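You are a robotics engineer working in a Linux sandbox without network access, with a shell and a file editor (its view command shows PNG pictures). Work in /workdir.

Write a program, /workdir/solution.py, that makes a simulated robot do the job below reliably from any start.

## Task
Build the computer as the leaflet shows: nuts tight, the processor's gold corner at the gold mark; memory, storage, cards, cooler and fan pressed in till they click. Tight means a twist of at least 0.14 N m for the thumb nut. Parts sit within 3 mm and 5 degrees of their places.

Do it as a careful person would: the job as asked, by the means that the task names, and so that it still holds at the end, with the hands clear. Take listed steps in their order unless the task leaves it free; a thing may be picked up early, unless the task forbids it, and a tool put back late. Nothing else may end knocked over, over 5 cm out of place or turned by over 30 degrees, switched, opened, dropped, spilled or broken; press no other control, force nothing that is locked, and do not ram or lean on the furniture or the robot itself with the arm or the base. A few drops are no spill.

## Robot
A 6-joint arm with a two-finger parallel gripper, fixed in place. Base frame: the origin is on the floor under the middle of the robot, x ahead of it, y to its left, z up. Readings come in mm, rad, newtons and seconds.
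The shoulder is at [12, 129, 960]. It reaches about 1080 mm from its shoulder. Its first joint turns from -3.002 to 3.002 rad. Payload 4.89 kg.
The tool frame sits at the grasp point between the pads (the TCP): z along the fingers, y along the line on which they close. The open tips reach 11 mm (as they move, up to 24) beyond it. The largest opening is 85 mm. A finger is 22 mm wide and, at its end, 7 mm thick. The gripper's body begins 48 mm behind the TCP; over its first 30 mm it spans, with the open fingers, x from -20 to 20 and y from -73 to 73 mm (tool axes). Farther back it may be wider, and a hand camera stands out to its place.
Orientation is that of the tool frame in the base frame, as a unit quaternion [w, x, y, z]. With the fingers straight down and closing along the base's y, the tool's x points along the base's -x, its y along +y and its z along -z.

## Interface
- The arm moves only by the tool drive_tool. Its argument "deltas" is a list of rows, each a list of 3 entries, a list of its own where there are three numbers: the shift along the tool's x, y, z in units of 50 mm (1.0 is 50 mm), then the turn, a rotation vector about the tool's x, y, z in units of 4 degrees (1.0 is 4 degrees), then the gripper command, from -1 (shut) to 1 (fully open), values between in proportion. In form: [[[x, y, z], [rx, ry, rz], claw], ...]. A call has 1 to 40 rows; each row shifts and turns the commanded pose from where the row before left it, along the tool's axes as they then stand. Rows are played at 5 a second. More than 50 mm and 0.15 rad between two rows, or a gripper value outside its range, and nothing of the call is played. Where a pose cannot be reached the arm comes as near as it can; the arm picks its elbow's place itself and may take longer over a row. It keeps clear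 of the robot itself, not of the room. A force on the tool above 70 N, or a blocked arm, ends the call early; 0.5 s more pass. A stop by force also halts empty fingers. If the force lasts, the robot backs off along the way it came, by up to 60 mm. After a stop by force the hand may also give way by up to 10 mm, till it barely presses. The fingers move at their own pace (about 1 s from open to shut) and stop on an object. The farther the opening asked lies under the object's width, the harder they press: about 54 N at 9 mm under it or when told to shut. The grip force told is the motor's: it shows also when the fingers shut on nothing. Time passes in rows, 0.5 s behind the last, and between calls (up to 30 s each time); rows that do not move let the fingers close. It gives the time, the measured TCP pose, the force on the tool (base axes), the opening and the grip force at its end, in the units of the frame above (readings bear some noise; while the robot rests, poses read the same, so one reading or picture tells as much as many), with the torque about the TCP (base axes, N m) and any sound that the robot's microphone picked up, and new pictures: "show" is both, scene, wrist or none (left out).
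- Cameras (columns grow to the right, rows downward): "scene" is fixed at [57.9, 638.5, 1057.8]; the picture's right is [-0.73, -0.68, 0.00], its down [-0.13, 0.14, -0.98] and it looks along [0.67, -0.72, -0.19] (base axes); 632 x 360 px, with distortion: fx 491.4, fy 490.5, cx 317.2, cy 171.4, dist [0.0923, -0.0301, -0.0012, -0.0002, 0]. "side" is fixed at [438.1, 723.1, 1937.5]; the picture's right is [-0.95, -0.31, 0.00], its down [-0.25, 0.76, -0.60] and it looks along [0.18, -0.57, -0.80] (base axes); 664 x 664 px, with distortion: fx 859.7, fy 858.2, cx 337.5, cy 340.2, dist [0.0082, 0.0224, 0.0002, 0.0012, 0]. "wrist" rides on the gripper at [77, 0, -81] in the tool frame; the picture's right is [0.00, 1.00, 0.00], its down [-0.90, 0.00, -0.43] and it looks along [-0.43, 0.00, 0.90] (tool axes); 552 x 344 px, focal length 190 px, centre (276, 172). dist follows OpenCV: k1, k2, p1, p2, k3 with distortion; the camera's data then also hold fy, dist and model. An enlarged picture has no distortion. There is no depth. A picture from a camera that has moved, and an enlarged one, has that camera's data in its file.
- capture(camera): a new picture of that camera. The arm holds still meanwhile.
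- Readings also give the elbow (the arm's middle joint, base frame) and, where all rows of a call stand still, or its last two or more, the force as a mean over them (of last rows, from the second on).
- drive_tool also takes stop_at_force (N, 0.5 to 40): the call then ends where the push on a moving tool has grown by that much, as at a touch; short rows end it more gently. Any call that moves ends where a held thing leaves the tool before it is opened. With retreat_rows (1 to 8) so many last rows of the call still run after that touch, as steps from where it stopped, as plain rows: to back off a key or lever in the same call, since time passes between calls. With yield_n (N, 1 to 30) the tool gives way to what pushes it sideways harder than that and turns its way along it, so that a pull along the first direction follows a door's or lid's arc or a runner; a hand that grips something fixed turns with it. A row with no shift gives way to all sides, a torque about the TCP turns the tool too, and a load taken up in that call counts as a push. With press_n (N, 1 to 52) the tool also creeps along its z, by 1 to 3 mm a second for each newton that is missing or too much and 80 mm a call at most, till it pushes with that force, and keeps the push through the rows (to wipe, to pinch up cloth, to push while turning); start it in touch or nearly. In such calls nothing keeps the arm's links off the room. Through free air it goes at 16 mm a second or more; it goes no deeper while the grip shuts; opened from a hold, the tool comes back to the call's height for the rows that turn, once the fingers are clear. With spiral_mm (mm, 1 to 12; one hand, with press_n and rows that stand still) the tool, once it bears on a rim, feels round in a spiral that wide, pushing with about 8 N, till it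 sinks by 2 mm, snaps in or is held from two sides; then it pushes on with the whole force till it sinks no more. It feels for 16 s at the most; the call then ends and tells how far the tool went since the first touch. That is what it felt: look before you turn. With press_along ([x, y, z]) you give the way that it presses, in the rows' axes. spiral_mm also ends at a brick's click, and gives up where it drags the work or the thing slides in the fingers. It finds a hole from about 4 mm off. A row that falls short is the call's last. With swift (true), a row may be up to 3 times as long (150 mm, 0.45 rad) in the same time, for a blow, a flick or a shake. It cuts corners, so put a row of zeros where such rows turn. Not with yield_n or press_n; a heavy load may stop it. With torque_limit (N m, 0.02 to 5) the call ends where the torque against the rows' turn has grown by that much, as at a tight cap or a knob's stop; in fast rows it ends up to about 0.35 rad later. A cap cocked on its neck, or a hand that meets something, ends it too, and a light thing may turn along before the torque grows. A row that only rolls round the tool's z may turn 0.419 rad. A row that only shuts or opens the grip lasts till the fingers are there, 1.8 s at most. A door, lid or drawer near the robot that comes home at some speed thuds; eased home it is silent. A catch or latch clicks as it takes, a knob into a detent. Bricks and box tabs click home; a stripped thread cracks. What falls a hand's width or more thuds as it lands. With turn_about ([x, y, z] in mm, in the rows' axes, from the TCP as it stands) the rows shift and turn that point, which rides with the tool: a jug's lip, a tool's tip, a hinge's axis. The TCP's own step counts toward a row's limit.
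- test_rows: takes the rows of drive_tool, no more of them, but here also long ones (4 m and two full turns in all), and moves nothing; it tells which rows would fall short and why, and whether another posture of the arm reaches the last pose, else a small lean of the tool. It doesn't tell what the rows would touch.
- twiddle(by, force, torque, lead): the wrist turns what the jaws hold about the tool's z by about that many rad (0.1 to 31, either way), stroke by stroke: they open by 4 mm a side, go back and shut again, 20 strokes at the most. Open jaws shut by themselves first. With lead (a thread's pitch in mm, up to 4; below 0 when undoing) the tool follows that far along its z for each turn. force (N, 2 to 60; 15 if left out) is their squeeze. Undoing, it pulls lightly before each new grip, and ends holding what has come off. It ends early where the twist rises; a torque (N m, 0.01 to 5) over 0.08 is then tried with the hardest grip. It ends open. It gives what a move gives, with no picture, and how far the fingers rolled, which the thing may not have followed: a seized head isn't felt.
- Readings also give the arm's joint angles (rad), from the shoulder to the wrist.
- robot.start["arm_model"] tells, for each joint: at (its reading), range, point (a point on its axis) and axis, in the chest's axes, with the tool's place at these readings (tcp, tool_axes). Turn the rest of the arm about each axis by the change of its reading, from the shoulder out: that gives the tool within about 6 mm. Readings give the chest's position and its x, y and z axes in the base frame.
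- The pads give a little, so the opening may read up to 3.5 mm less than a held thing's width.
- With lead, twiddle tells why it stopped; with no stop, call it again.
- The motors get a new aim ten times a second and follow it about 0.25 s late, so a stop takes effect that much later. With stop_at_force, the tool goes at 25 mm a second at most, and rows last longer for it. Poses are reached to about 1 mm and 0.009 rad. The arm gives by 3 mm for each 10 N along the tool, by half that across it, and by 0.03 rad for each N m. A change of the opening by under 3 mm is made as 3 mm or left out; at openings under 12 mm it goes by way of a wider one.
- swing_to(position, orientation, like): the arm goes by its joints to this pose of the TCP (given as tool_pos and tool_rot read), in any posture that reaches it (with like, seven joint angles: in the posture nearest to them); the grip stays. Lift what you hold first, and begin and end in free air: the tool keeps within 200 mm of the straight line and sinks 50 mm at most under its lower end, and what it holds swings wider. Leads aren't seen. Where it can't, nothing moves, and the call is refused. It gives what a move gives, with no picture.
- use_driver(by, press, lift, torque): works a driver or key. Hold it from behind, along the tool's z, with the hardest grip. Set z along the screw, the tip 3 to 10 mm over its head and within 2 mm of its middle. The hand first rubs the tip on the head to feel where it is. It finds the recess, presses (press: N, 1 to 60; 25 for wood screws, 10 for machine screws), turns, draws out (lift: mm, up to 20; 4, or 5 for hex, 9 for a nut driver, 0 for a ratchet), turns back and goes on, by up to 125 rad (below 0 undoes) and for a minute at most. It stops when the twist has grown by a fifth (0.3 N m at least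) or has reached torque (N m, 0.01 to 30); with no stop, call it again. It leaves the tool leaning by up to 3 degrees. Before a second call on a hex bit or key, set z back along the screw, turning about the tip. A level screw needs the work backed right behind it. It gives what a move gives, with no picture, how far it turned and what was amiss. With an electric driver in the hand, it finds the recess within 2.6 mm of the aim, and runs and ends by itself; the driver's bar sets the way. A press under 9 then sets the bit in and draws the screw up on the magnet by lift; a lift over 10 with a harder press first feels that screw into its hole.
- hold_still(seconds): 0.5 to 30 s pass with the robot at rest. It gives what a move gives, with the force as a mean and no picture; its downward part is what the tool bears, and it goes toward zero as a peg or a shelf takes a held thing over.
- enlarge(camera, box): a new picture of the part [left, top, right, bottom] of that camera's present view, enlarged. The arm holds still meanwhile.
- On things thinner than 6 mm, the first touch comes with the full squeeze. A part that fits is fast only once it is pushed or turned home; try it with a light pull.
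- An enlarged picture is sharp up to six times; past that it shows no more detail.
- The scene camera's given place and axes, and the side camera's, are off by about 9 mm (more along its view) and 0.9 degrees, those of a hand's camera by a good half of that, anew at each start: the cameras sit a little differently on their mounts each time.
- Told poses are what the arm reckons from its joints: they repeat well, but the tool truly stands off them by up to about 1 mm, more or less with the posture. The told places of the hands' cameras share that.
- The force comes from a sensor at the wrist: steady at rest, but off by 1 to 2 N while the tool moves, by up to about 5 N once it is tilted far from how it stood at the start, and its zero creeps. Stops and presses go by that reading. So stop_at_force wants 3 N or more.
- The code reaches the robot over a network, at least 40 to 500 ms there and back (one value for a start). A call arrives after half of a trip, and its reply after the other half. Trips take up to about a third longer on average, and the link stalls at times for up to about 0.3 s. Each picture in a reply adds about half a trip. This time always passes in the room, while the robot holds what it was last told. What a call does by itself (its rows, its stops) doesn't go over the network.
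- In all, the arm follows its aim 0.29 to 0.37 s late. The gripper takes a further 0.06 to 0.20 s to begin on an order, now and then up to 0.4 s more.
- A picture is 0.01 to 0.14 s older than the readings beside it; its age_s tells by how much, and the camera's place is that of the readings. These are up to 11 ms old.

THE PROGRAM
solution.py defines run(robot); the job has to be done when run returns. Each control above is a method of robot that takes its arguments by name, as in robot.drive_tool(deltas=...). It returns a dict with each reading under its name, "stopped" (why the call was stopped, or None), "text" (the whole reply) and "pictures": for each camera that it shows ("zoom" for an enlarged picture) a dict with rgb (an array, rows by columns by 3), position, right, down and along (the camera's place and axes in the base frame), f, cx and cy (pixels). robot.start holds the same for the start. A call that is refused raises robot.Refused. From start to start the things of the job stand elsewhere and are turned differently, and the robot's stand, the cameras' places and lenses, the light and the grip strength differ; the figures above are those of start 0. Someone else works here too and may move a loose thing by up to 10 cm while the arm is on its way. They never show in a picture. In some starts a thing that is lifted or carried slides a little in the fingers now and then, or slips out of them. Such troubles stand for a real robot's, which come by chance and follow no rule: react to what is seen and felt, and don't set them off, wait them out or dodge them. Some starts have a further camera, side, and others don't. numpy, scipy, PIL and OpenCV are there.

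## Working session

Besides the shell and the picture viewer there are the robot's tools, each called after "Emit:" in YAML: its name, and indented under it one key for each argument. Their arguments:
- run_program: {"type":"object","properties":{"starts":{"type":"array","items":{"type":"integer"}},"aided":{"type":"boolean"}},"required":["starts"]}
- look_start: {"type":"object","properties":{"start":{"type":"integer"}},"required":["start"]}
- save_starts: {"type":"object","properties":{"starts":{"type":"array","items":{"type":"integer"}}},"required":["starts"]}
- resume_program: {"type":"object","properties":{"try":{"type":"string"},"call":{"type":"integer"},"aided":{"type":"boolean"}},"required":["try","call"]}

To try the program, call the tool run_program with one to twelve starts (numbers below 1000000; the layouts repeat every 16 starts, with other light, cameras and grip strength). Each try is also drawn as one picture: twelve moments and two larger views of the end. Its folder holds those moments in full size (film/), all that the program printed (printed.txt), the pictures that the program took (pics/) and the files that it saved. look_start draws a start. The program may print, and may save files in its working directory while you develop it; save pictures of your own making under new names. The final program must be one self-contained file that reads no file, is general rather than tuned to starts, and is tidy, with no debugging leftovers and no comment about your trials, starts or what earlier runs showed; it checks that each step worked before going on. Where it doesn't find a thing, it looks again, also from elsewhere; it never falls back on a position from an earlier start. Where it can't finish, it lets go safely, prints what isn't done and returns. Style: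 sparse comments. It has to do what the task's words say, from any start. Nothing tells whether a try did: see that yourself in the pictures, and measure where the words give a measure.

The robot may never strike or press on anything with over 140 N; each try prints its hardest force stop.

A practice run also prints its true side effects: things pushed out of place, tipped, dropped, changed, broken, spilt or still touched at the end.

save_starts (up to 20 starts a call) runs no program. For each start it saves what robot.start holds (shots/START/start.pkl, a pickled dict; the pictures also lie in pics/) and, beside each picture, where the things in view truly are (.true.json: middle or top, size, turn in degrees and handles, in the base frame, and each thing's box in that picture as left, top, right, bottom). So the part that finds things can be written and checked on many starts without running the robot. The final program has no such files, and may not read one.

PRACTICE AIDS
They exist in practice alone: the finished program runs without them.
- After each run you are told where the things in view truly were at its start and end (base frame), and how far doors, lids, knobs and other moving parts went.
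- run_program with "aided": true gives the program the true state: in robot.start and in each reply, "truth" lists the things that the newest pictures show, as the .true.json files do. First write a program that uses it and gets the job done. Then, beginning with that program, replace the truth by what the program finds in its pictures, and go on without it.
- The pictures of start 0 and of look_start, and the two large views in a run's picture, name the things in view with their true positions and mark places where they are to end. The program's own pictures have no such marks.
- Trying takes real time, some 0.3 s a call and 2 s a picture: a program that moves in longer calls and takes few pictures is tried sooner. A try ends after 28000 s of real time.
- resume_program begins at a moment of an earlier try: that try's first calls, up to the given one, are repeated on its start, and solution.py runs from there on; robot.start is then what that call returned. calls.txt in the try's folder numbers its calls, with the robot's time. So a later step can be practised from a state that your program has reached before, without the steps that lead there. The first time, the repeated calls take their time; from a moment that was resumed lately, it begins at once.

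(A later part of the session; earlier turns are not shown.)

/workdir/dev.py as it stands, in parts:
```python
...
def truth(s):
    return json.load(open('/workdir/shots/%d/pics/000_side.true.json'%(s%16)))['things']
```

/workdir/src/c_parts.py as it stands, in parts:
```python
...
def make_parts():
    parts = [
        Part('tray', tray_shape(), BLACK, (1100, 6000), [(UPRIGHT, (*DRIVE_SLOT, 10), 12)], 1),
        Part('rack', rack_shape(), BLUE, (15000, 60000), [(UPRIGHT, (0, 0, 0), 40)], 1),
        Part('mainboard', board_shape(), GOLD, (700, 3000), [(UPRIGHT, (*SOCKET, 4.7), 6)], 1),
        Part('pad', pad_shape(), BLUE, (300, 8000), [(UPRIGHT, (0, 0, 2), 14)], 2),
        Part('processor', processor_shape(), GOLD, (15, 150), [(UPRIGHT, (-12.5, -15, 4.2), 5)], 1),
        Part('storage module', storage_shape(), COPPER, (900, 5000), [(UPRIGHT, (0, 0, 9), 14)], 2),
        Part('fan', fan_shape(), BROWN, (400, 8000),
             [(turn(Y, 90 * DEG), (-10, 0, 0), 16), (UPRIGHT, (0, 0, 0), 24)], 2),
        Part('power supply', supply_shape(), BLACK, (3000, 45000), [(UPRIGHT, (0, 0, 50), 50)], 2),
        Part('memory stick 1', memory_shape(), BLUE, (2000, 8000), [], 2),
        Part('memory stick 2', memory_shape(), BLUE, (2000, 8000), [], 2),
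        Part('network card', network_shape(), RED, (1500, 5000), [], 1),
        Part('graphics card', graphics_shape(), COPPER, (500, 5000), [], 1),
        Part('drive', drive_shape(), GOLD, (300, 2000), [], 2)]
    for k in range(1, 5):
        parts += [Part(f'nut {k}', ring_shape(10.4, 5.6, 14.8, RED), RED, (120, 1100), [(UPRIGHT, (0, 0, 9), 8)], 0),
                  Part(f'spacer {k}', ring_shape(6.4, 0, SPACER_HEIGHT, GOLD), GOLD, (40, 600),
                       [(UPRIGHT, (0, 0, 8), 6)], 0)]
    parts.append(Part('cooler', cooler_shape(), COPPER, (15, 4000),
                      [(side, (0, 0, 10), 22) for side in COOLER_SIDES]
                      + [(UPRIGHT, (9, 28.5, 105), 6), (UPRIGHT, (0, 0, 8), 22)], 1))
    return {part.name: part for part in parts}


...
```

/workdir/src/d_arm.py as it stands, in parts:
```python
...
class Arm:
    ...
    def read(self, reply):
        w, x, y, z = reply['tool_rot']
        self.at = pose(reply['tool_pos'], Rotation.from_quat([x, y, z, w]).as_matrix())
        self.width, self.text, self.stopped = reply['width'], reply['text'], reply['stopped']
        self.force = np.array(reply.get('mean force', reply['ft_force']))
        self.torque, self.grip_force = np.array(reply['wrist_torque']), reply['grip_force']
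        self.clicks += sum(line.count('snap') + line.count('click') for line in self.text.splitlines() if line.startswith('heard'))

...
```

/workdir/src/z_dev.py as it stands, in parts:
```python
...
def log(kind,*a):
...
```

```bash
cd /workdir; cat > tr.py <<'E'
import pickle,glob,sys,re
def seg(run,name):
    L=open(run+'/log.txt').read().split('\n'); out=[];on=False
    for l in L:
        if l.startswith('START'): on=l[6:]==name
        if on: out.append(l)
    return out
def show(run,name,thing=None,W=170,skip=True):
    last=None
    for l in seg(run,name):
        if l.startswith('  view'):
            n=int(l.split()[1])
            if thing:
                t=[x for x in pickle.load(open(run+'/t%03d.pkl'%n,'rb')) if x['name']==thing]
                print(' view',n,' '.join('%s y%d t%d z%s'%([int(c) for c in x['centre']],x['yaw'],x['tilt'],[int(c) for c in x['foot_top_z']]) for x in t))
            else: print(' view',n)
            continue
        if 'cand' in l or l.startswith('route') or 'checkpoint' in l or l.startswith('base'): continue
        l=re.sub(' +',' ',l).replace('np.float64','').replace('array','').replace('[ ','[').replace('stop_at_force','saf').replace("'press_n': ",'P').replace("'spiral_mm': ",'S').replace('the tool went since the first touch','went')
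        l=re.sub(r'(\.\d\d)\d+',r'\1',l); l=re.sub(r' M \[[^]]*\]','',l)
        print(l[:W])
if __name__=='__main__':
    a=sys.argv; run=glob.glob('runs/%s_start%s'%(a[1],a[2]))[0]
    show(run,a[3],a[4] if len(a)>4 and a[4] else None,int(a[5]) if len(a)>5 else 170)
E
python3 tr.py 020 16 "memory stick 2" "memory stick" 200
```

```text
START memory stick 2
PLAN memory stick 2 (((-42, 0, 30), 0, 0), 0) 4.8 True 0
 #203 440.7 n16 at [829.1 -372.8 881.6] e [0.3 -0.6 -0.8] [-3 0 3] F [0.5 0. 0.3] w 14.7 g 0 
 view 204 [847, -105, 784] y90 t0 z[766, 802] [829, -415, 761] y0 t2 z[743, 779]
confirm memory stick 2 [-0.74 -0.36 0.62 -0. -0. -0. ] sup 0.96 q 0.92 337
 #205 444.7 n14 at [828.2 -372.8 818.5] e [-0. -0.3 0.6] [-2 0 -2] F [0.7 0.2 0.6] w 14.7 g 0 {'saf': 5} 
 view 206 [847, -105, 784] y90 t0 z[766, 802] [829, -415, 761] y0 t2 z[743, 779]
confirm memory stick 2 [0.18 1.15 0.92 0.01 -0. -0. ] sup 0.95 q 0.92 341
 #207 447.3 n7 at [827.6 -372. 789.3] e [-0.8 -0.3 0.1] [3 0 -2] F [0.7 -0.1 0.2] w 14.7 g 0 {'saf': 5} 
 #208 449.1 n2 at [828.3 -372.1 789.3] e [-0.1 -0.4 0.1] [3 -6 -1] F [2.5 -0.1 0.4] w 5.9 g 58 
 #209 450.5 n3 at [828.1 -372. 809.4] e [-0.3 -0.3 0.2] [4 -1 -2] F [0.7 -0.2 -0.7] w 5.9 g 58 
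 #210 455.1 n19 at [804.7 -128.8 844.1] e [-1.3 0.8 -0.6] [-4 5 -1] F [0.5 -0.2 0. ] w 5.9 g 58 
 view 211 [847, -105, 784] y90 t0 z[766, 802] [848, -129, 816] y90 t0 z[798, 834]
held memory stick 2 [-0.3 -0.1 -0.1 3.7 2.2 -14.3] [5.7 -0.1 -7.4 3.3 125.1 -12.9] sup 0.76 0.83 gain 0.19 198 
 #212 457.6 n5 at [805.7 -128.8 825. ] e [-0.3 0. -0.4] [0 0 0] F [0.6 -0.1 0. ] w 5.9 g 58 {'saf': 5} 
 view 213 [847, -105, 784] y90 t0 z[766, 802] [849, -130, 797] y89 t1 z[779, 816]
held memory stick 2 [-0.7 -0.1 -0.3 6.5 4.5 -14.1] [4. 0.1 -16.9 -10.2 307. -12.7] sup 0.65 0.81 gain 0.06 524 
 #214 459.6 n2 at [805.6 -128.9 821.9] e [0.2 -0. -0.6] [-6 2 -1] F [0.9 0.1 0.1] w 5.9 g 58 
 #215 461.1 n5 at [805.3 -129.7 817.9] e [-0.1 -0.8 11. ] [-4 2 -1] F [-0.5 -0.7 0.9] w 5.9 g 58 {'saf': 5} stopped in row 4: touch
 off [-0.14 -1. 6.91 -3.58 1.57 -0.8 ]
 off [-0.14 -1. 6.91 -3.58 1.57 -0.8 ]
 #216 462.7 n4 at [803.2 -129.6 813.3] e [-2.2 -0.7 -4.6] [-4 -7 5] F [-11.3 -0.2 24.2] w 5.9 g 58 {P52.0} 
 #217 464.4 n4 at [803.6 -129.8 812.4] e [0.4 -0.2 -0.9] [2 4 0] F [-17.3 1.5 49.2] w 5.9 g 58 {P52.0} 
 #218 466.0 n4 at [804. -129.7 811.2] e [0.4 0.1 -1.2] [0 0 0] F [-17.6 1.7 50.6] w 5.9 g 58 {P52.0} 
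 #219 468.8 n10 at [804.1 -129.6 812.9] e [0.1 0.1 1.7] [-2 8 2] F [-6.1 -1.9 8. ] w 5.9 g 58 {P1.1} 
 #220 470.2 n3 at [804. -129.7 812.9] e [-0.1 -0.1 0. ] [2 -2 0] F [-2.8 -1.9 0.9] w 5.9 g 58 {P1.1} 
 off [-1.53 -0.66 1.83 -3.56 3.53 7.21]
RESULT memory stick 2 clicks 0 height 1.8
 off [-1.53 -0.66 1.83 -3.56 3.53 7.21]
 off [-1.53 -0.66 1.83 -3.56 3.53 7.21]
 #221 471.7 n3 at [805.2 -128.9 825.2] e [1.2 0.8 -0.5] [0 0 0] F [0.7 -0.1 -0.8] w 5.9 g 58 
 #222 472.9 n2 at [805. -128.8 844.3] e [-0.4 0.1 -0.2] [2 -4 -3] F [0.6 0.3 -0.6] w 5.9 g 58 
 view 223 [848, -105, 784] y90 t0 z[766, 802] [847, -129, 823] y89 t6 z[799, 847]
held memory stick 2 [-0.1 -0.8 -0.1 6.1 -0.7 3.8] [6.5 0.1 -12.2 11.6 -208.8 10.3] sup 0.50 0.69 gain 0.35 219 SLID
 #224 475.7 n8 at [811.8 -128.6 821.9] e [-1.7 -0.5 9.7] [4 -47 -10] F [0.3 -0.4 1.1] w 5.9 g 58 {'saf': 5} stopped in row 7: touch
 view 225 [848, -105, 784] y90 t0 z[766, 802] [850, -129, 794] y89 t4 z[772, 816]
held memory stick 2 [-0.2 1.2 -0. 22.3 0.3 -4.7] [-3.8 1.6 4.1 4.5 -39.9 -2.7] sup 0.60 0.69 gain 0.36 529 SLID
 #226 477.7 n2 at [804.3 -130. 826.7] e [0.7 0. -0.3] [5 30 4] F [0.8 0.2 -0.2] w 5.9 g 58 
 #227 479.4 n5 at [804.6 -130. 816.2] e [1. 0. 4.8] [-2 4 0] F [2.1 -0.5 0.7] w 5.9 g 58 {'saf': 5} stopped in row 5: touch
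 off [0.86 -0.07 0.59 -1.53 3.98 -0.31]
 off [0.86 -0.07 0.59 -1.53 3.98 -0.31]
 #228 481.1 n4 at [805. -130.1 810.9] e [1.2 -0.1 -5.3] [-1 -19 0] F [-4.1 2.4 20.1] w 5.9 g 58 {P51.8} 
 #229 482.7 n4 at [805.1 -130. 810.8] e [0.1 0.1 -0.1] [-2 4 0] F [-9.8 4.1 48.4] w 5.9 g 58 {P51.8} 
 #230 484.3 n4 at [805.3 -130.1 810.4] e [0.2 -0.1 -0.4] [2 2 0] F [-10.1 4.1 51.6] w 5.9 g 59 {P51.8} 
 #231 487.1 n10 at [805.3 -130.1 810.9] e [0. 0. 0.5] [0 4 0] F [1. 1.6 8.3] w 5.9 g 58 {P1.0} 
 #232 488.6 n3 at [805.3 -130. 812.7] e [0. 0.1 1.8] [0 2 0] F [2.9 1.6 2.3] w 5.9 g 58 {P1.0} 
 off [1.65 0.11 -2.82 0.5 1.96 1.64]
RESULT memory stick 2 clicks 0 height -2.8
 off [1.65 0.11 -2.82 0.5 1.96 1.64]
 #233 490.2 n2 at [804.3 -130.6 811.7] e [-1. -0.6 -1. ] [-4 6 0] F [1.3 0.4 0.7] w 11.9 g 0 
 #234 491.4 n2 at [806.9 -130.2 851.9] e [-0.3 0.2 -0.8] [-4 6 0] F [0.7 -0.2 -0.2] w 11.9 g 0 
 view 235 [848, -105, 784] y90 t0 z[766, 802] [846, -131, 792] y90 t6 z[768, 815]
INSPECT memory stick 2 [-1.8 -2.1 9.3 13. -70.3 -0.1] sup 0.97 q 0.89 314
```

```bash
cd /workdir; for s in 21 22 24 25 28 29 30; do echo "=== $s"; grep -v "cand\|^  view\|^route\|^base\|^confirm" runs/020_start$s/log.txt | grep -B3 "^LOST" | grep -v "^--" | sed 's/  */ /g; s/\[ /[/g; s/ M \[[^]]*\]//; s/ e \[[^]]*\] \[[^]]*\]//' | cut -c1-200; done
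```

```text
=== 21
 #169 357.6 n3 at [552.5 74.1 796. ] F [0.2 0.4 0.4] w 36.8 g 69 
== checkpoint 169 taken processor cpu 53
 #170 359.6 n13 at [668.2 0.1 896.7] F [-0.7 0.8 0.8] w 0.0 g 17 heard: thud | stopped in row 7: the held thing left the tool; the commanded pose is now the measured one
LOST processor
 #239 487.6 n3 at [574.8 325.7 776.1] F [1.6 1.1 -0.2] w 80.0 g 66 
== checkpoint 239 taken fan cpu 63
 #240 492.3 n23 at [752.6 -39.2 951.4] F [-0.2 0.1 0.2] w 18.5 g 2 heard: thud, thud | stopped in row 19: the held thing left the tool; the commanded pose is now the measured one
LOST fan
=== 22
 #97 186.5 n3 at [695.9 189.6 784.4] F [0.6 -0.9 -0.6] w 12.8 g 61 
== checkpoint 97 taken spacer 4 cpu 44
 #98 189.3 n17 at [940.1 104.1 903.7] F [-0.1 -0.3 -0.6] w 0.0 g 44 heard: thud | stopped in row 11: the held thing left the tool; the commanded pose is now the measured one
LOST spacer 4
=== 24
 #172 378.1 n3 at [551.6 24.9 796.1] F [0.1 0.1 -0.4] w 36.8 g 56 
== checkpoint 172 taken processor cpu 46
 #173 381.2 n13 at [757.1 -134.7 830.4] F [0. 0.4 0.9] w 0.0 g 32 stopped in row 12: the held thing left the tool; the commanded pose is now the measured one
LOST processor
=== 25
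 #184 414.9 n7 at [787.5 -513.2 789.2] F [0.2 0.1 0.6] w 15.5 g 0 {'stop_at_force': 5} 
 #185 416.8 n2 at [788.6 -513.3 789. ] F [2.7 0. 0.4] w 5.9 g 56 
 #186 418.6 n3 at [788. -513.5 810.3] F [0.3 0. -0.2] w 0.0 g 47 stopped in row 3: the force on the tool passed its limit at 78 N (the readings are from after the stop); the commanded pose is now the 
LOST memory stick 1
=== 28
 #101 189.9 n7 at [671.8 -318.7 775.6] F [0.7 0.2 0.3] w 32.3 g 0 {'stop_at_force': 5} 
 #102 191.7 n2 at [671.7 -318.8 775.7] F [0.7 0.6 0.9] w 23.9 g 60 
 #103 193.7 n3 at [671.4 -318.9 795.8] F [0.3 1.2 0.1] w 0.0 g 48 stopped in row 3: the held thing left the tool; the commanded pose is now the measured one
LOST mainboard
 #220 489.3 n3 at [255.8 -703.3 809.2] F [1. -0.4 0. ] w 6.1 g 58 
== checkpoint 220 taken memory stick 2 cpu 110
 #221 491.1 n19 at [298.3 -677.7 911.1] F [0.9 -0.5 0.4] w 0.0 g 48 stopped in row 6: the held thing left the tool; the commanded pose is now the measured one
LOST memory stick 2
=== 29
 #48 109.4 n3 at [719.4 14.9 786.6] F [-0.1 0.1 -0.3] w 12.9 g 57 
== checkpoint 48 taken spacer 2 cpu 39
 #49 112.5 n12 at [776.6 -205.1 832.5] F [0.2 0.3 -0.2] w 0.0 g 45 heard: thud | stopped in row 11: the held thing left the tool; the commanded pose is now the measured one
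LOST spacer 2
 #236 606.9 n3 at [837.5 -464.5 808.2] F [0.5 0.5 -1. ] w 5.9 g 55 
== checkpoint 236 taken memory stick 1 cpu 57
 #237 609.1 n19 at [863.2 -382.8 909.7] F [0.6 0.3 -0.3] w 0.0 g 46 heard: thud | stopped in row 7: the held thing left the tool; the commanded pose is now the measured one
LOST memory stick 1
=== 30
 #249 517.3 n3 at [710.7 234.2 824.6] F [0.4 0.3 -1.3] w 79.9 g 65 
== checkpoint 249 taken fan cpu 68
 #250 519.8 n14 at [792.3 118.6 973.1] F [0.1 1. -0.8] w 13.3 g 1 heard: thud | stopped in row 8: the held thing left the tool; the commanded pose is now the measured one
LOST fan
 #310 648.4 n7 at [873.3 -349.7 808.5] F [0.2 0.2 0. ] w 13.3 g 0 {'stop_at_force': 5} 
 #311 650.2 n2 at [873.3 -349.7 808.5] F [0.3 0.1 -0. ] w 4.8 g 64 
 #312 651.8 n3 at [873.3 -349.6 828.5] F [0.3 0.3 -0.6] w 0.0 g 50 stopped in row 3: the held thing left the tool; the commanded pose is now the measured one
LOST network card
```

```bash
cd /workdir
for s in 16 17 18 19 20 21 22 24 25 28 29 30; do echo "=== $s"; grep -h "^PLAN" runs/020_start$s/log.txt | grep -v "spacer\|nut\|processor" | sed 's/PLAN //; s/memory stick/mem/; s/ module//; s/ card//; s/power supply/psu/; s/[(),]//g; s/True [0-9]*//; s/mainboard/mb/' | tr '\n' ';'; echo; done
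```

```text
=== 16
mb -97.2 4 20 90 0 0 0.1 ;storage 0 0 14 0 0 0 2.5 ;mem 1 0 0 30 0 0 0 0.2 ;mem 2 -42 0 30 0 0 0 4.8 ;cooler 0 0 90 90 -15 0 1.1 ;fan 2 0 22 0 -22 0 3.5 ;network 0 -1.5 50 0 0 0 0.5 ;graphics 5 -7.3 59 0 30 0 2.5 ;drive 0 0 58 0 15 0 1.3 ;psu 0 0 66 90 0 0 0.2 ;
=== 17
mb -97.2 4 20 90 -8 0 1.1 ;storage 0 0 14 0 8 0 3.6 ;mem 1 0 0 30 0 0 0 0.2 ;mem 2 0 0 30 0 0 0 4.4 ;cooler 0 0 90 -90 15 0 5.9 False 13;cooler 0 0 90 90 0 0 0.4 ;fan -2 0 22 0 30 0 4.3 ;network 0 -1.5 50 0 0 0 0.5 ;graphics 5 -7.3 59 0 30 0 2.5 ;drive 0 0 58 0 15 0 1.3 ;psu 0 0 66 90 0 0 0.4 ;
=== 18
mb -97.2 4 20 90 0 0 0.1 ;storage 0 0 14 0 0 0 2.3 ;mem 1 0 0 30 0 15 0 1.3 ;mem 2 -42 0 30 0 15 0 6.5 ;cooler 0 0 90 -90 52 0 8.2 False 13;cooler 0 0 90 -90 0 0 0.6 ;fan 2 0 22 0 0 0 1.8 ;network 0 -1.5 50 0 45 0 3.6 ;graphics -36 -7.3 59 0 52 18 18.6 ;drive -30 0 58 0 52 8 11.9 ;psu 0 0 66 90 0 0 0.2 ;
=== 19
mb -97.2 4 20 90 8 0 0.6 ;storage 0 0 14 0 0 0 2.5 ;mem 1 0 0 30 0 0 0 0.2 ;mem 2 0 0 30 0 0 0 5.1 ;cooler 0 -12 90 -90 22 0 2.8 ;fan 2 0 22 0 -22 0 3.5 ;network 0 -1.5 50 0 0 0 0.4 ;graphics 5 -7.3 59 0 22 0 2.2 ;drive 0 0 58 0 15 0 1.5 ;psu 0 0 66 90 0 0 0.3 ;
=== 20
mb -97.2 4 20 90 8 0 0.6 ;storage 0 0 14 90 0 0 6.1 ;mem 1 0 0 30 0 0 0 4.8 ;mem 1 0 0 30 0 0 0 4.5 ;mem 1 0 0 30 0 0 0 3.9 ;mem 1 0 0 30 0 0 0 4.5 ;mem 1 0 0 30 0 0 0 4.5 ;mem 1 0 0 30 0 0 0 4.5 ;mem 2 -42 0 30 0 0 0 2.4 ;cooler 0 0 90 90 -30 0 6.4 False 13;cooler 0 0 90 90 0 0 0.1 ;fan 2 0 22 0 -30 0 3.8 ;fan 2 0 22 0 -30 0 3.8 ;fan 2 0 22 0 -30 0 3.8 ;network 0 -1.5 50 0 8 0 1.1 ;graphics 5 -7.3 59 0 52 4 8.5 ;graphics 5 -7.3 59 0 52 4 8.5 ;graphics 5 -7.3 59 0 52 4 8.5 ;graphics 5 -7.3 59 0 52 4 8.5 ;graphics 5 -7.3 59 0 52 4 8.5 ;graphics 5 -7.3 59 0 52 4 8.5 ;drive 0 0 58 0 30 0 2.4 ;psu 0 0 66 90 0 0 0.2 ;
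=== 21
mb -97.2 4 20 90 0 0 0.4 ;storage 0 0 14 0 0 0 2.4 ;mem 1 None inf ;mem 2 0 0 30 0 0 0 2.3 ;cooler 0 24 90 -90 0 0 1.8 ;fan -2 0 22 0 30 0 4.0 ;network 0 -1.5 50 0 0 0 0.4 ;graphics 5 -7.3 59 0 0 0 0.4 ;drive 0 0 58 0 0 0 0.3 ;psu 0 0 66 90 0 0 0.3 ;
=== 22
mb -97.2 4 20 90 8 0 0.6 ;storage 0 0 14 90 15 0 7.0 ;mem 1 0 0 30 0 8 0 1.2 ;mem 2 0 0 30 0 38 0 6.0 ;cooler 0 0 90 -90 30 0 7.5 False 13;cooler 0 0 90 90 8 0 0.9 ;fan 0 0 22 0 30 0 6.5 ;fan 0 0 22 0 30 0 6.5 ;fan 0 0 22 0 30 0 6.5 ;network 0 -1.5 50 0 38 6 8.7 ;graphics None inf ;drive -30 0 58 0 45 14 15.1 ;psu 0 0 66 90 0 0 0.2 ;
=== 24
mb -97.2 4 20 90 0 0 0.4 ;storage -14 0 14 0 22 0 6.3 ;mem 1 -42 0 30 0 0 0 2.5 ;mem 2 0 0 30 0 0 0 4.0 ;cooler 0 12 90 -90 22 0 3.5 ;fan -2 0 22 0 30 0 4.1 ;network 0 -1.5 50 0 0 0 0.4 ;graphics -25 -7.3 59 0 8 0 2.5 ;drive 0 0 58 0 0 0 0.7 ;psu 0 0 66 90 0 0 0.2 ;
=== 25
mb -97.2 4 20 90 0 0 0.4 ;storage 0 0 14 90 0 0 6.2 ;mem 1 0 0 30 0 0 0 0.2 ;mem 2 -42 0 30 0 0 0 2.4 ;cooler 0 0 90 90 0 0 0.1 ;fan -2 0 22 0 30 0 4.0 ;network 0 -1.5 50 0 15 0 1.5 ;graphics -25 -7.3 59 0 45 0 5.6 ;graphics -25 -7.3 59 0 45 0 5.8 ;graphics -25 -7.3 59 0 45 0 5.8 ;graphics -25 -7.3 59 0 45 0 5.8 ;graphics -25 -7.3 59 0 45 0 5.8 ;graphics -25 -7.3 59 0 45 0 5.8 ;drive 0 0 58 0 38 0 3.1 ;psu 0 0 66 90 0 0 0.3 ;
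=== 28
mb -97.2 4 20 -90 0 0 4.9 False 10;mb -97.2 4 20 -90 0 0 4.8 False 4;mb -97.2 4 20 90 0 0 0.6 ;storage None inf ;mem 1 0 0 30 0 0 0 0.2 ;mem 2 0 0 30 0 0 0 5.0 ;cooler 0 0 90 90 -38 0 3.0 ;fan -2 0 22 0 30 0 4.4 ;network 0 -1.5 50 0 0 0 0.5 ;graphics 5 -7.3 59 0 0 0 0.5 ;drive 0 0 58 0 0 0 0.3 ;psu 0 0 66 90 0 0 0.2 ;
=== 29
mb -97.2 4 20 90 0 0 0.3 ;storage 0 0 14 90 0 0 6.2 ;mem 1 0 0 30 0 0 0 0.4 ;mem 1 0 0 30 0 0 0 0.2 ;mem 2 0 0 30 0 15 0 2.5 ;cooler 0 0 90 -90 45 0 8.1 False 13;cooler 0 0 90 90 0 0 0.4 ;fan 2 0 22 0 -30 0 3.8 ;network 0 -1.5 50 0 30 0 2.5 ;graphics -36 -7.3 59 0 52 10 13.9 ;drive -30 0 58 0 45 0 5.9 ;psu 0 0 66 90 0 0 0.2 ;
=== 30
mb -97.2 4 20 90 0 0 0.2 ;storage 0 0 14 0 0 0 2.6 ;mem 1 0 0 30 0 0 0 0.2 ;mem 2 0 0 30 0 0 0 4.9 ;cooler 0 0 90 90 0 0 0.1 ;fan 2 0 22 0 0 0 1.8 ;fan 2 0 22 0 0 0 1.8 ;network 0 -1.5 50 0 0 0 0.5 ;network 0 -1.5 50 0 0 0 0.5 ;graphics 5 -7.3 59 0 30 0 2.7 ;drive 0 0 58 0 15 0 1.3 ;psu 0 0 66 90 0 0 0.2 ;
```

```bash
cd /workdir; python3 tr.py 020 25 "memory stick 2" "memory stick" 160 | grep -v "^ off" | head -42
```

```text
START memory stick 2
PLAN memory stick 2 (((-42, 0, 30), 0, 0), 0) 2.4 True 0
 #217 458.6 n15 at [828.1 -471.9 883.1] e [0.6 0.4 0.3] [-2 1 -1] F [0.2 0.1 0.6] w 14.9 g 0 
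 view 218 [797, -520, 753] y180 t109 z[743, 764] [828, -515, 761] y0 t2 z[743, 779]
confirm memory stick 2 [-0.03 -0.09 0.59 -0.01 -0. -0. ] sup 0.98 q 0.94 337
 #219 462.7 n14 at [827.7 -472.3 817.9] e [0.1 -0.3 -0.3] [4 1 3] F [-0.1 0.2 0.5] w 14.9 g 0 {'saf': 5} 
 view 220 [797, -520, 753] y180 t109 z[743, 764] [828, -515, 761] y0 t2 z[743, 779]
confirm memory stick 2 [0.26 1.61 1.09 0.01 -0. 0. ] sup 0.96 q 0.92 329
 #221 465.4 n7 at [827.9 -471.1 789.2] e [0.1 -0.2 -0.5] [-5 1 2] F [0.3 -0.2 0.3] w 14.9 g 0 {'saf': 5} 
 #222 467.3 n2 at [829. -471.3 789.4] e [1.2 -0.4 -0.3] [2 0 1] F [2.3 0.5 0.1] w 5.9 g 56 
 #223 468.8 n3 at [827.6 -471.5 809.2] e [-0.2 -0.6 -0.5] [2 6 4] F [0.5 0.1 -0.7] w 5.9 g 55 
 #224 473.5 n19 at [805.8 -229. 844. ] e [0.3 0.9 -0.8] [0 -4 -1] F [0.5 0.5 0.3] w 5.9 g 56 
 view 225 [797, -520, 753] y180 t109 z[743, 764] [849, -230, 814] y90 t2 z[794, 834]
held memory stick 2 [-0.2 0.2 -0.1 -3.8 1.6 -3.9] [0.8 0.2 -1.4 -7.2 90. -3.6] sup 0.91 0.88 gain 0.04 175 
 #226 476.0 n5 at [805.9 -228.9 825.8] e [0.6 0.2 -0. ] [-3 -7 2] F [-0.2 0.4 0.3] w 5.9 g 56 {'saf': 5} 
 view 227 [797, -520, 753] y180 t109 z[743, 764] [849, -230, 796] y90 t2 z[776, 816]
held memory stick 2 [-0.3 0.3 -0.1 -0.7 3.4 -4.6] [1.5 0.3 -2.5 -7.3 88.2 -3.8] sup 0.87 0.88 gain -0.19 339 
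 #228 478.1 n2 at [805.8 -228.8 822.6] e [0.8 0.3 -0.4] [-4 -7 2] F [0.1 0.1 0.6] w 5.9 g 56 
 #229 479.3 n5 at [805.7 -229. 821.6] e [0.7 0.1 14.2] [-6 -7 0] F [0.8 0.1 0. ] w 5.9 g 57 {'saf': 5} stopped in row 3: touch
 #230 483.8 n8 at [801.5 -230. 813.5] e [-3.7 -1. -8.2] [11 -73 3] F [-4.3 0.9 14.9] w 5.9 g 57 {P52.0, S3} went: [-3.5, -0.5, -7.4] | stopped in row 8: it sank
 #231 485.5 n4 at [801.4 -230.1 813.4] e [-0.1 -0.1 -0.1] [-2 -4 0] F [-9.8 4.3 30.3] w 5.9 g 56 {P52.0} 
 #232 487.1 n4 at [801.4 -230.3 813.2] e [0. -0.2 -0.2] [2 -6 0] F [-15. 6.2 50.2] w 5.9 g 56 {P52.0} 
 #233 488.8 n4 at [801.4 -230.3 813.1] e [0. 0. -0.1] [0 0 0] F [-15.6 6.5 51.3] w 5.9 g 56 {P52.0} 
 #234 491.7 n10 at [801.7 -230.1 814. ] e [0.3 0.2 0.9] [0 10 0] F [-4.6 1.2 9.3] w 5.9 g 56 {P1.6} 
 #235 493.2 n3 at [801.9 -229.9 814.3] e [0.2 0.2 0.3] [-2 0 0] F [-2.4 -0.2 1.9] w 5.9 g 56 {P1.6} 
RESULT memory stick 2 clicks 0 height 6.2
 #236 494.6 n3 at [803.3 -230.4 822. ] e [1.4 -0.5 -0.7] [2 -2 0] F [0. 0.3 -0.4] w 5.9 g 56 
 #237 495.9 n2 at [804.5 -229. 845.3] e [-0.5 0.1 0.3] [-2 5 4] F [0.1 0.1 -0.9] w 5.9 g 56 
 view 238 [797, -520, 753] y180 t109 z[743, 764] [847, -229, 816] y90 t2 z[796, 836]
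held memory stick 2 [-0.4 0.5 -0.2 -2.5 1.7 -4.4] [-0.7 0.5 -1. -3. 46. -4.7] sup 0.88 0.85 gain -0.12 190 
 #239 498.5 n5 at [805.2 -228.4 826.9] e [-0. 0.1 0.6] [1 1 3] F [0.4 0.7 0. ] w 5.9 g 56 {'saf': 5} 
 view 240 [797, -520, 753] y180 t109 z[743, 764] [848, -229, 798] y90 t2 z[778, 818]
held memory stick 2 [-0.6 0.5 -0.3 -7.8 2.9 -5.8] [-0.3 0.5 -1.7 -8.7 39. -5.8] sup 0.88 0.87 gain -0.23 394 
 #241 500.6 n2 at [805.1 -228.2 823.7] e [0.2 0. 0.6] [1 -4 -4] F [0.5 0.3 0.7] w 5.9 g 56 
 #242 502.1 n5 at [805.3 -228.6 819.6] e [0.4 -0.4 12.1] [-1 -6 -4] F [0.6 -0.6 1.7] w 5.9 g 57 {'saf': 5} stopped in row 4: touch
 #243 514.1 n8 at [802.1 -229.7 812.9] e [-2.9 -1.5 -6.6] [17 -55 11] F [-0.5 -0.7 15.9] w 5.9 g 56 {P52.0, S3} went: [-2.8, -1.5, -6.5] | stopped in row 8: it 
 #244 515.8 n4 at [802.1 -229.8 812.8] e [0. -0.1 -0.1] [-4 -4 -2] F [-9.8 4.2 30. ] w 5.9 g 56 {P52.0} 
 #245 517.5 n4 at [802.1 -229.9 812.6] e [0. -0.1 -0.2] [0 -6 2] F [-15. 6. 50.6] w 5.9 g 56 {P52.0} 
 #246 519.1 n4 at [802.1 -230. 812.5] e [0. -0.1 -0.1] [0 0 0] F [-15.3 6.1 51.6] w 5.9 g 56 {P52.0} 
 #247 522.0 n10 at [802.4 -229.8 813.4] e [0.3 0.2 0.9] [0 10 -2] F [-5. 1.2 9.4] w 5.9 g 56 {P1.7} 
 #248 523.5 n3 at [802.5 -229.8 813.2] e [0.1 0. -0.2] [0 0 0] F [-3. -0.1 2.1] w 5.9 g 56 {P1.7} 
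RESULT memory stick 2 clicks 0 height 4.1
```

```bash
cd /workdir; cat dev.py | head -60; cat ov.py; cat util.py | head -40
```

```text
import pickle, glob, sys, os, time, json
from PIL import Image, ImageDraw
from util import sheet
def log(*a): pass
def say(*a): pass
for f in sorted(glob.glob('/workdir/src/[a-y]_*.py')): exec(compile(open(f).read(),f,'exec'))
np.set_printoptions(precision=2,suppress=True,linewidth=160)
def loadmos(f,mount):
    p=pickle.load(open(f,'rb')); return View(p,pose(p['p'],p['R']),85,mount,np.ones(3))
def draw(view,items,k=1,others=(),crop=None):
    im=cv2.resize(view.rgb,None,fx=k,fy=k,interpolation=cv2.INTER_CUBIC); allp=[]
    for i,(s,T) in enumerate(items):
        pts,_=view.outline(s,T,list(others)+[it for j,it in enumerate(items) if j!=i])
        uv=(view.project(apply(T,pts))+0.5)*k-0.5; allp.append(uv)
        for u in uv: cv2.circle(im,tuple(np.round(u*16).astype(int)),12,[(255,0,255),(0,255,255),(255,255,0)][i%3],-1,cv2.LINE_AA,4)
    if crop is not None and len(np.vstack(allp)):
        a=np.vstack(allp); lo=np.maximum(a.min(0)-crop,0).astype(int); hi=(a.max(0)+crop).astype(int); im=im[lo[1]:hi[1],lo[0]:hi[0]]
    return im
def rectify(view,T,x0,x1,y0,y1,s,step=10):
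    xs=x0+(np.arange(int((x1-x0)*s))+.5)/s; ys=y1-(np.arange(int((y1-y0)*s))+.5)/s
    Xg,Yg=np.meshgrid(xs,ys); uv=view.project(apply(T,np.stack([Xg,Yg,0*Xg],-1))).astype(np.float32)
    im=Image.fromarray(cv2.remap(view.rgb,uv,None,cv2.INTER_CUBIC)); d=ImageDraw.Draw(im)
    for x in range(int(np.ceil(x0/step))*step,int(x1)+1,step):
        d.text(((x-x0)*s-6,2),str(x),fill='red')
        for y in range(int(np.ceil(y0/step))*step,int(y1)+1,step): d.rectangle([(x-x0)*s-1,(y1-y)*s-1,(x-x0)*s,(y1-y)*s],fill='red')
    for y in range(int(np.ceil(y0/step))*step,int(y1)+1,step): d.text((2,(y1-y)*s-5),str(y),fill='red')
    return np.array(im)
def tri(obs):
    A=np.zeros((3,3));b=np.zeros(3)
    for v,uv in obs:
        c=v.camera; d=unit(c[:3,:3]@np.r_[(np.array(uv)-v.centre)/v.f,1]); M=np.eye(3)-np.outer(d,d); A+=M; b+=M@c[:3,3]
    return np.linalg.solve(A,b)
def fitdims(build,P,fits,fixed=(),widths=(1.5,1,.6,.4,.25,.2),prior=3.0):
    """build(P)->Shape; fits: list of Fit (each own pose). Optimises dims and poses."""
    P=dict(P); P0=dict(P); keys=[k for k in P if k not in fixed]
    for w in widths:
      for it in range(2):
        s=build(P); D=[]
        for k in keys:
            for e in (1e-4,-1e-4):
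                s2=build({**P,k:P[k]+e})
                if len(s2.points)==len(s.points): break
            D.append(((s2.points-s.points)/e,(s2.bulge-s.bulge)/e))
        n=len(keys); N=n+6*len(fits); H=np.zeros((N,N)); g=np.zeros(N)
        for j,f in enumerate(fits):
            f.shape=s
            for v in f.views:
                eye=apply(inv(f.T),v.camera[:3,3]); side=np.cross(s.tangents,unit(s.points-eye)); side/=np.maximum(np.linalg.norm(side,axis=1),1e-6)[:,None]
                allp=s.points+s.bulge[:,None]*side
                pts,tan=v.outline(s,f.T,f.others)
                if not len(pts): continue
                from scipy.spatial import cKDTree
                idx=cKDTree(np.c_[allp,s.tangents]).query(np.c_[pts,tan])[1]
                uv,nr,sc,off,st=v.edges_near(f.T,pts,tan,3*w+.5)
                miss=off*sc[:,None]; wt=st/(st+6)*np.exp(-.5*(miss/np.maximum(w,.7*sc)[:,None])**2); b=wt.argmax(1); r=np.arange(len(pts)); miss=miss[r,b]; wt=wt[r,b]/.25
                tc=inv(v.camera)@f.T; loc=apply(tc,pts); own=np.c_[nr,-(nr*loc[:,:2]).sum(1)/loc[:,2]]@tc[:3,:3]
                J=np.zeros((len(pts),N))
                for i,(dp,db) in enumerate(D): J[:,i]=((dp[idx]+db[idx,None]*side[idx])*own).sum(1)
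                J[:,n+6*j:n+6*j+6]=np.c_[own,np.cross(pts,own)]
                H+=J.T@(J*wt[:,None]); g+=J.T@(miss*wt)
from dev import *
def ov(run,cp,ns,names,k=1,w=552,cols=2):
    d=pickle.load(open('%s/cp%03d.pkl'%(run,cp),'rb')); P=make_parts(); ims=[]
    for n in ns:
        v=loadview(run,n); it=[(P[m].shape,v.tool@d['hold'] if m==d['held'] else d['parts'][m][0]) for m in names]
        ims.append(draw(v,it,k))
    sheet(ims,cols=cols,w=w)
import numpy as np, pickle, cv2, json
from PIL import Image, ImageDraw
def ray(p,u,v):
    if 'dist' in p:
        K=np.array([[p['f'],0,p['cx']],[0,p.get('fy',p['f']),p['cy']],[0,0,1]])
        x,y=cv2.undistortPoints(np.array([[[u,v]]],float),K,np.array(p['dist'],float)).ravel()
    else: x,y=(u-p['cx'])/p['f'],(v-p['cy'])/p['f']
    return x*np.array(p['right'])+y*np.array(p['down'])+np.array(p['along'])
def bp(p,u,v,z):
    d=ray(p,u,v); o=np.array(p['position']); return o+d*(z-o[2])/d[2]
def proj(p,P):
    P=np.asarray(P,float)-np.array(p['position'])
    x,y,z=P@np.array(p['right']),P@np.array(p['down']),P@np.array(p['along'])
    x,y=x/z,y/z
    if 'dist' in p:
        k1,k2,p1,p2,k3=p['dist']; r2=x*x+y*y; s=1+k1*r2+k2*r2*r2
        x,y=x*s+2*p1*x*y+p2*(r2+2*x*x),y*s+p1*(r2+2*y*y)+2*p2*x*y
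    return np.stack([x*p['f']+p['cx'],y*p.get('fy',p['f'])+p['cy']],-1)
def ortho(p,x0,x1,y0,y1,z,s):
    xs=np.arange(x1,x0,-1/s); ys=np.arange(y1,y0,-1/s)
    X,Y=np.meshgrid(xs,ys,indexing='ij')
    uv=proj(p,np.stack([X,Y,np.full_like(X,z)],-1)).astype(np.float32)
    return cv2.remap(p['rgb'],uv[...,0],uv[...,1],cv2.INTER_CUBIC)
def grid(im,x1,y1,s,step=50):
    im=Image.fromarray(im); d=ImageDraw.Draw(im)
    for x in range(int(x1//step*step),int(x1-im.size[1]/s),-step):
        d.line([0,(x1-x)*s,12,(x1-x)*s],fill='yellow'); d.text((14,(x1-x)*s-5),str(x),fill='yellow')
        for y in range(int(y1//step*step),int(y1-im.size[0]/s),-step):
            d.ellipse([(y1-y)*s-1,(x1-x)*s-1,(y1-y)*s+1,(x1-x)*s+1],fill='cyan')
    for y in range(int(y1//step*step),int(y1-im.size[0]/s),-step):
        d.line([(y1-y)*s,0,(y1-y)*s,12],fill='yellow'); d.text(((y1-y)*s-10,14),str(y),fill='yellow')
    return im
def sheet(files,out='/tmp/s.png',cols=2,w=None,rot=False):
    ims=[Image.open(f).convert('RGB') if isinstance(f,str) else (Image.fromarray(f) if isinstance(f,np.ndarray) else f) for f in files]
    if rot: ims=[i.rotate(180) for i in ims]
    w=w or ims[0].size[0]
    ims=[i.resize((w,int(i.size[1]*w/i.size[0])),Image.LANCZOS) for i in ims]
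    h=max(i.size[1] for i in ims)
    W=Image.new('RGB',(w*cols,h*((len(ims)+cols-1)//cols)))
    for k,i in enumerate(ims): W.paste(i,((k%cols)*w,(k//cols)*h))
```

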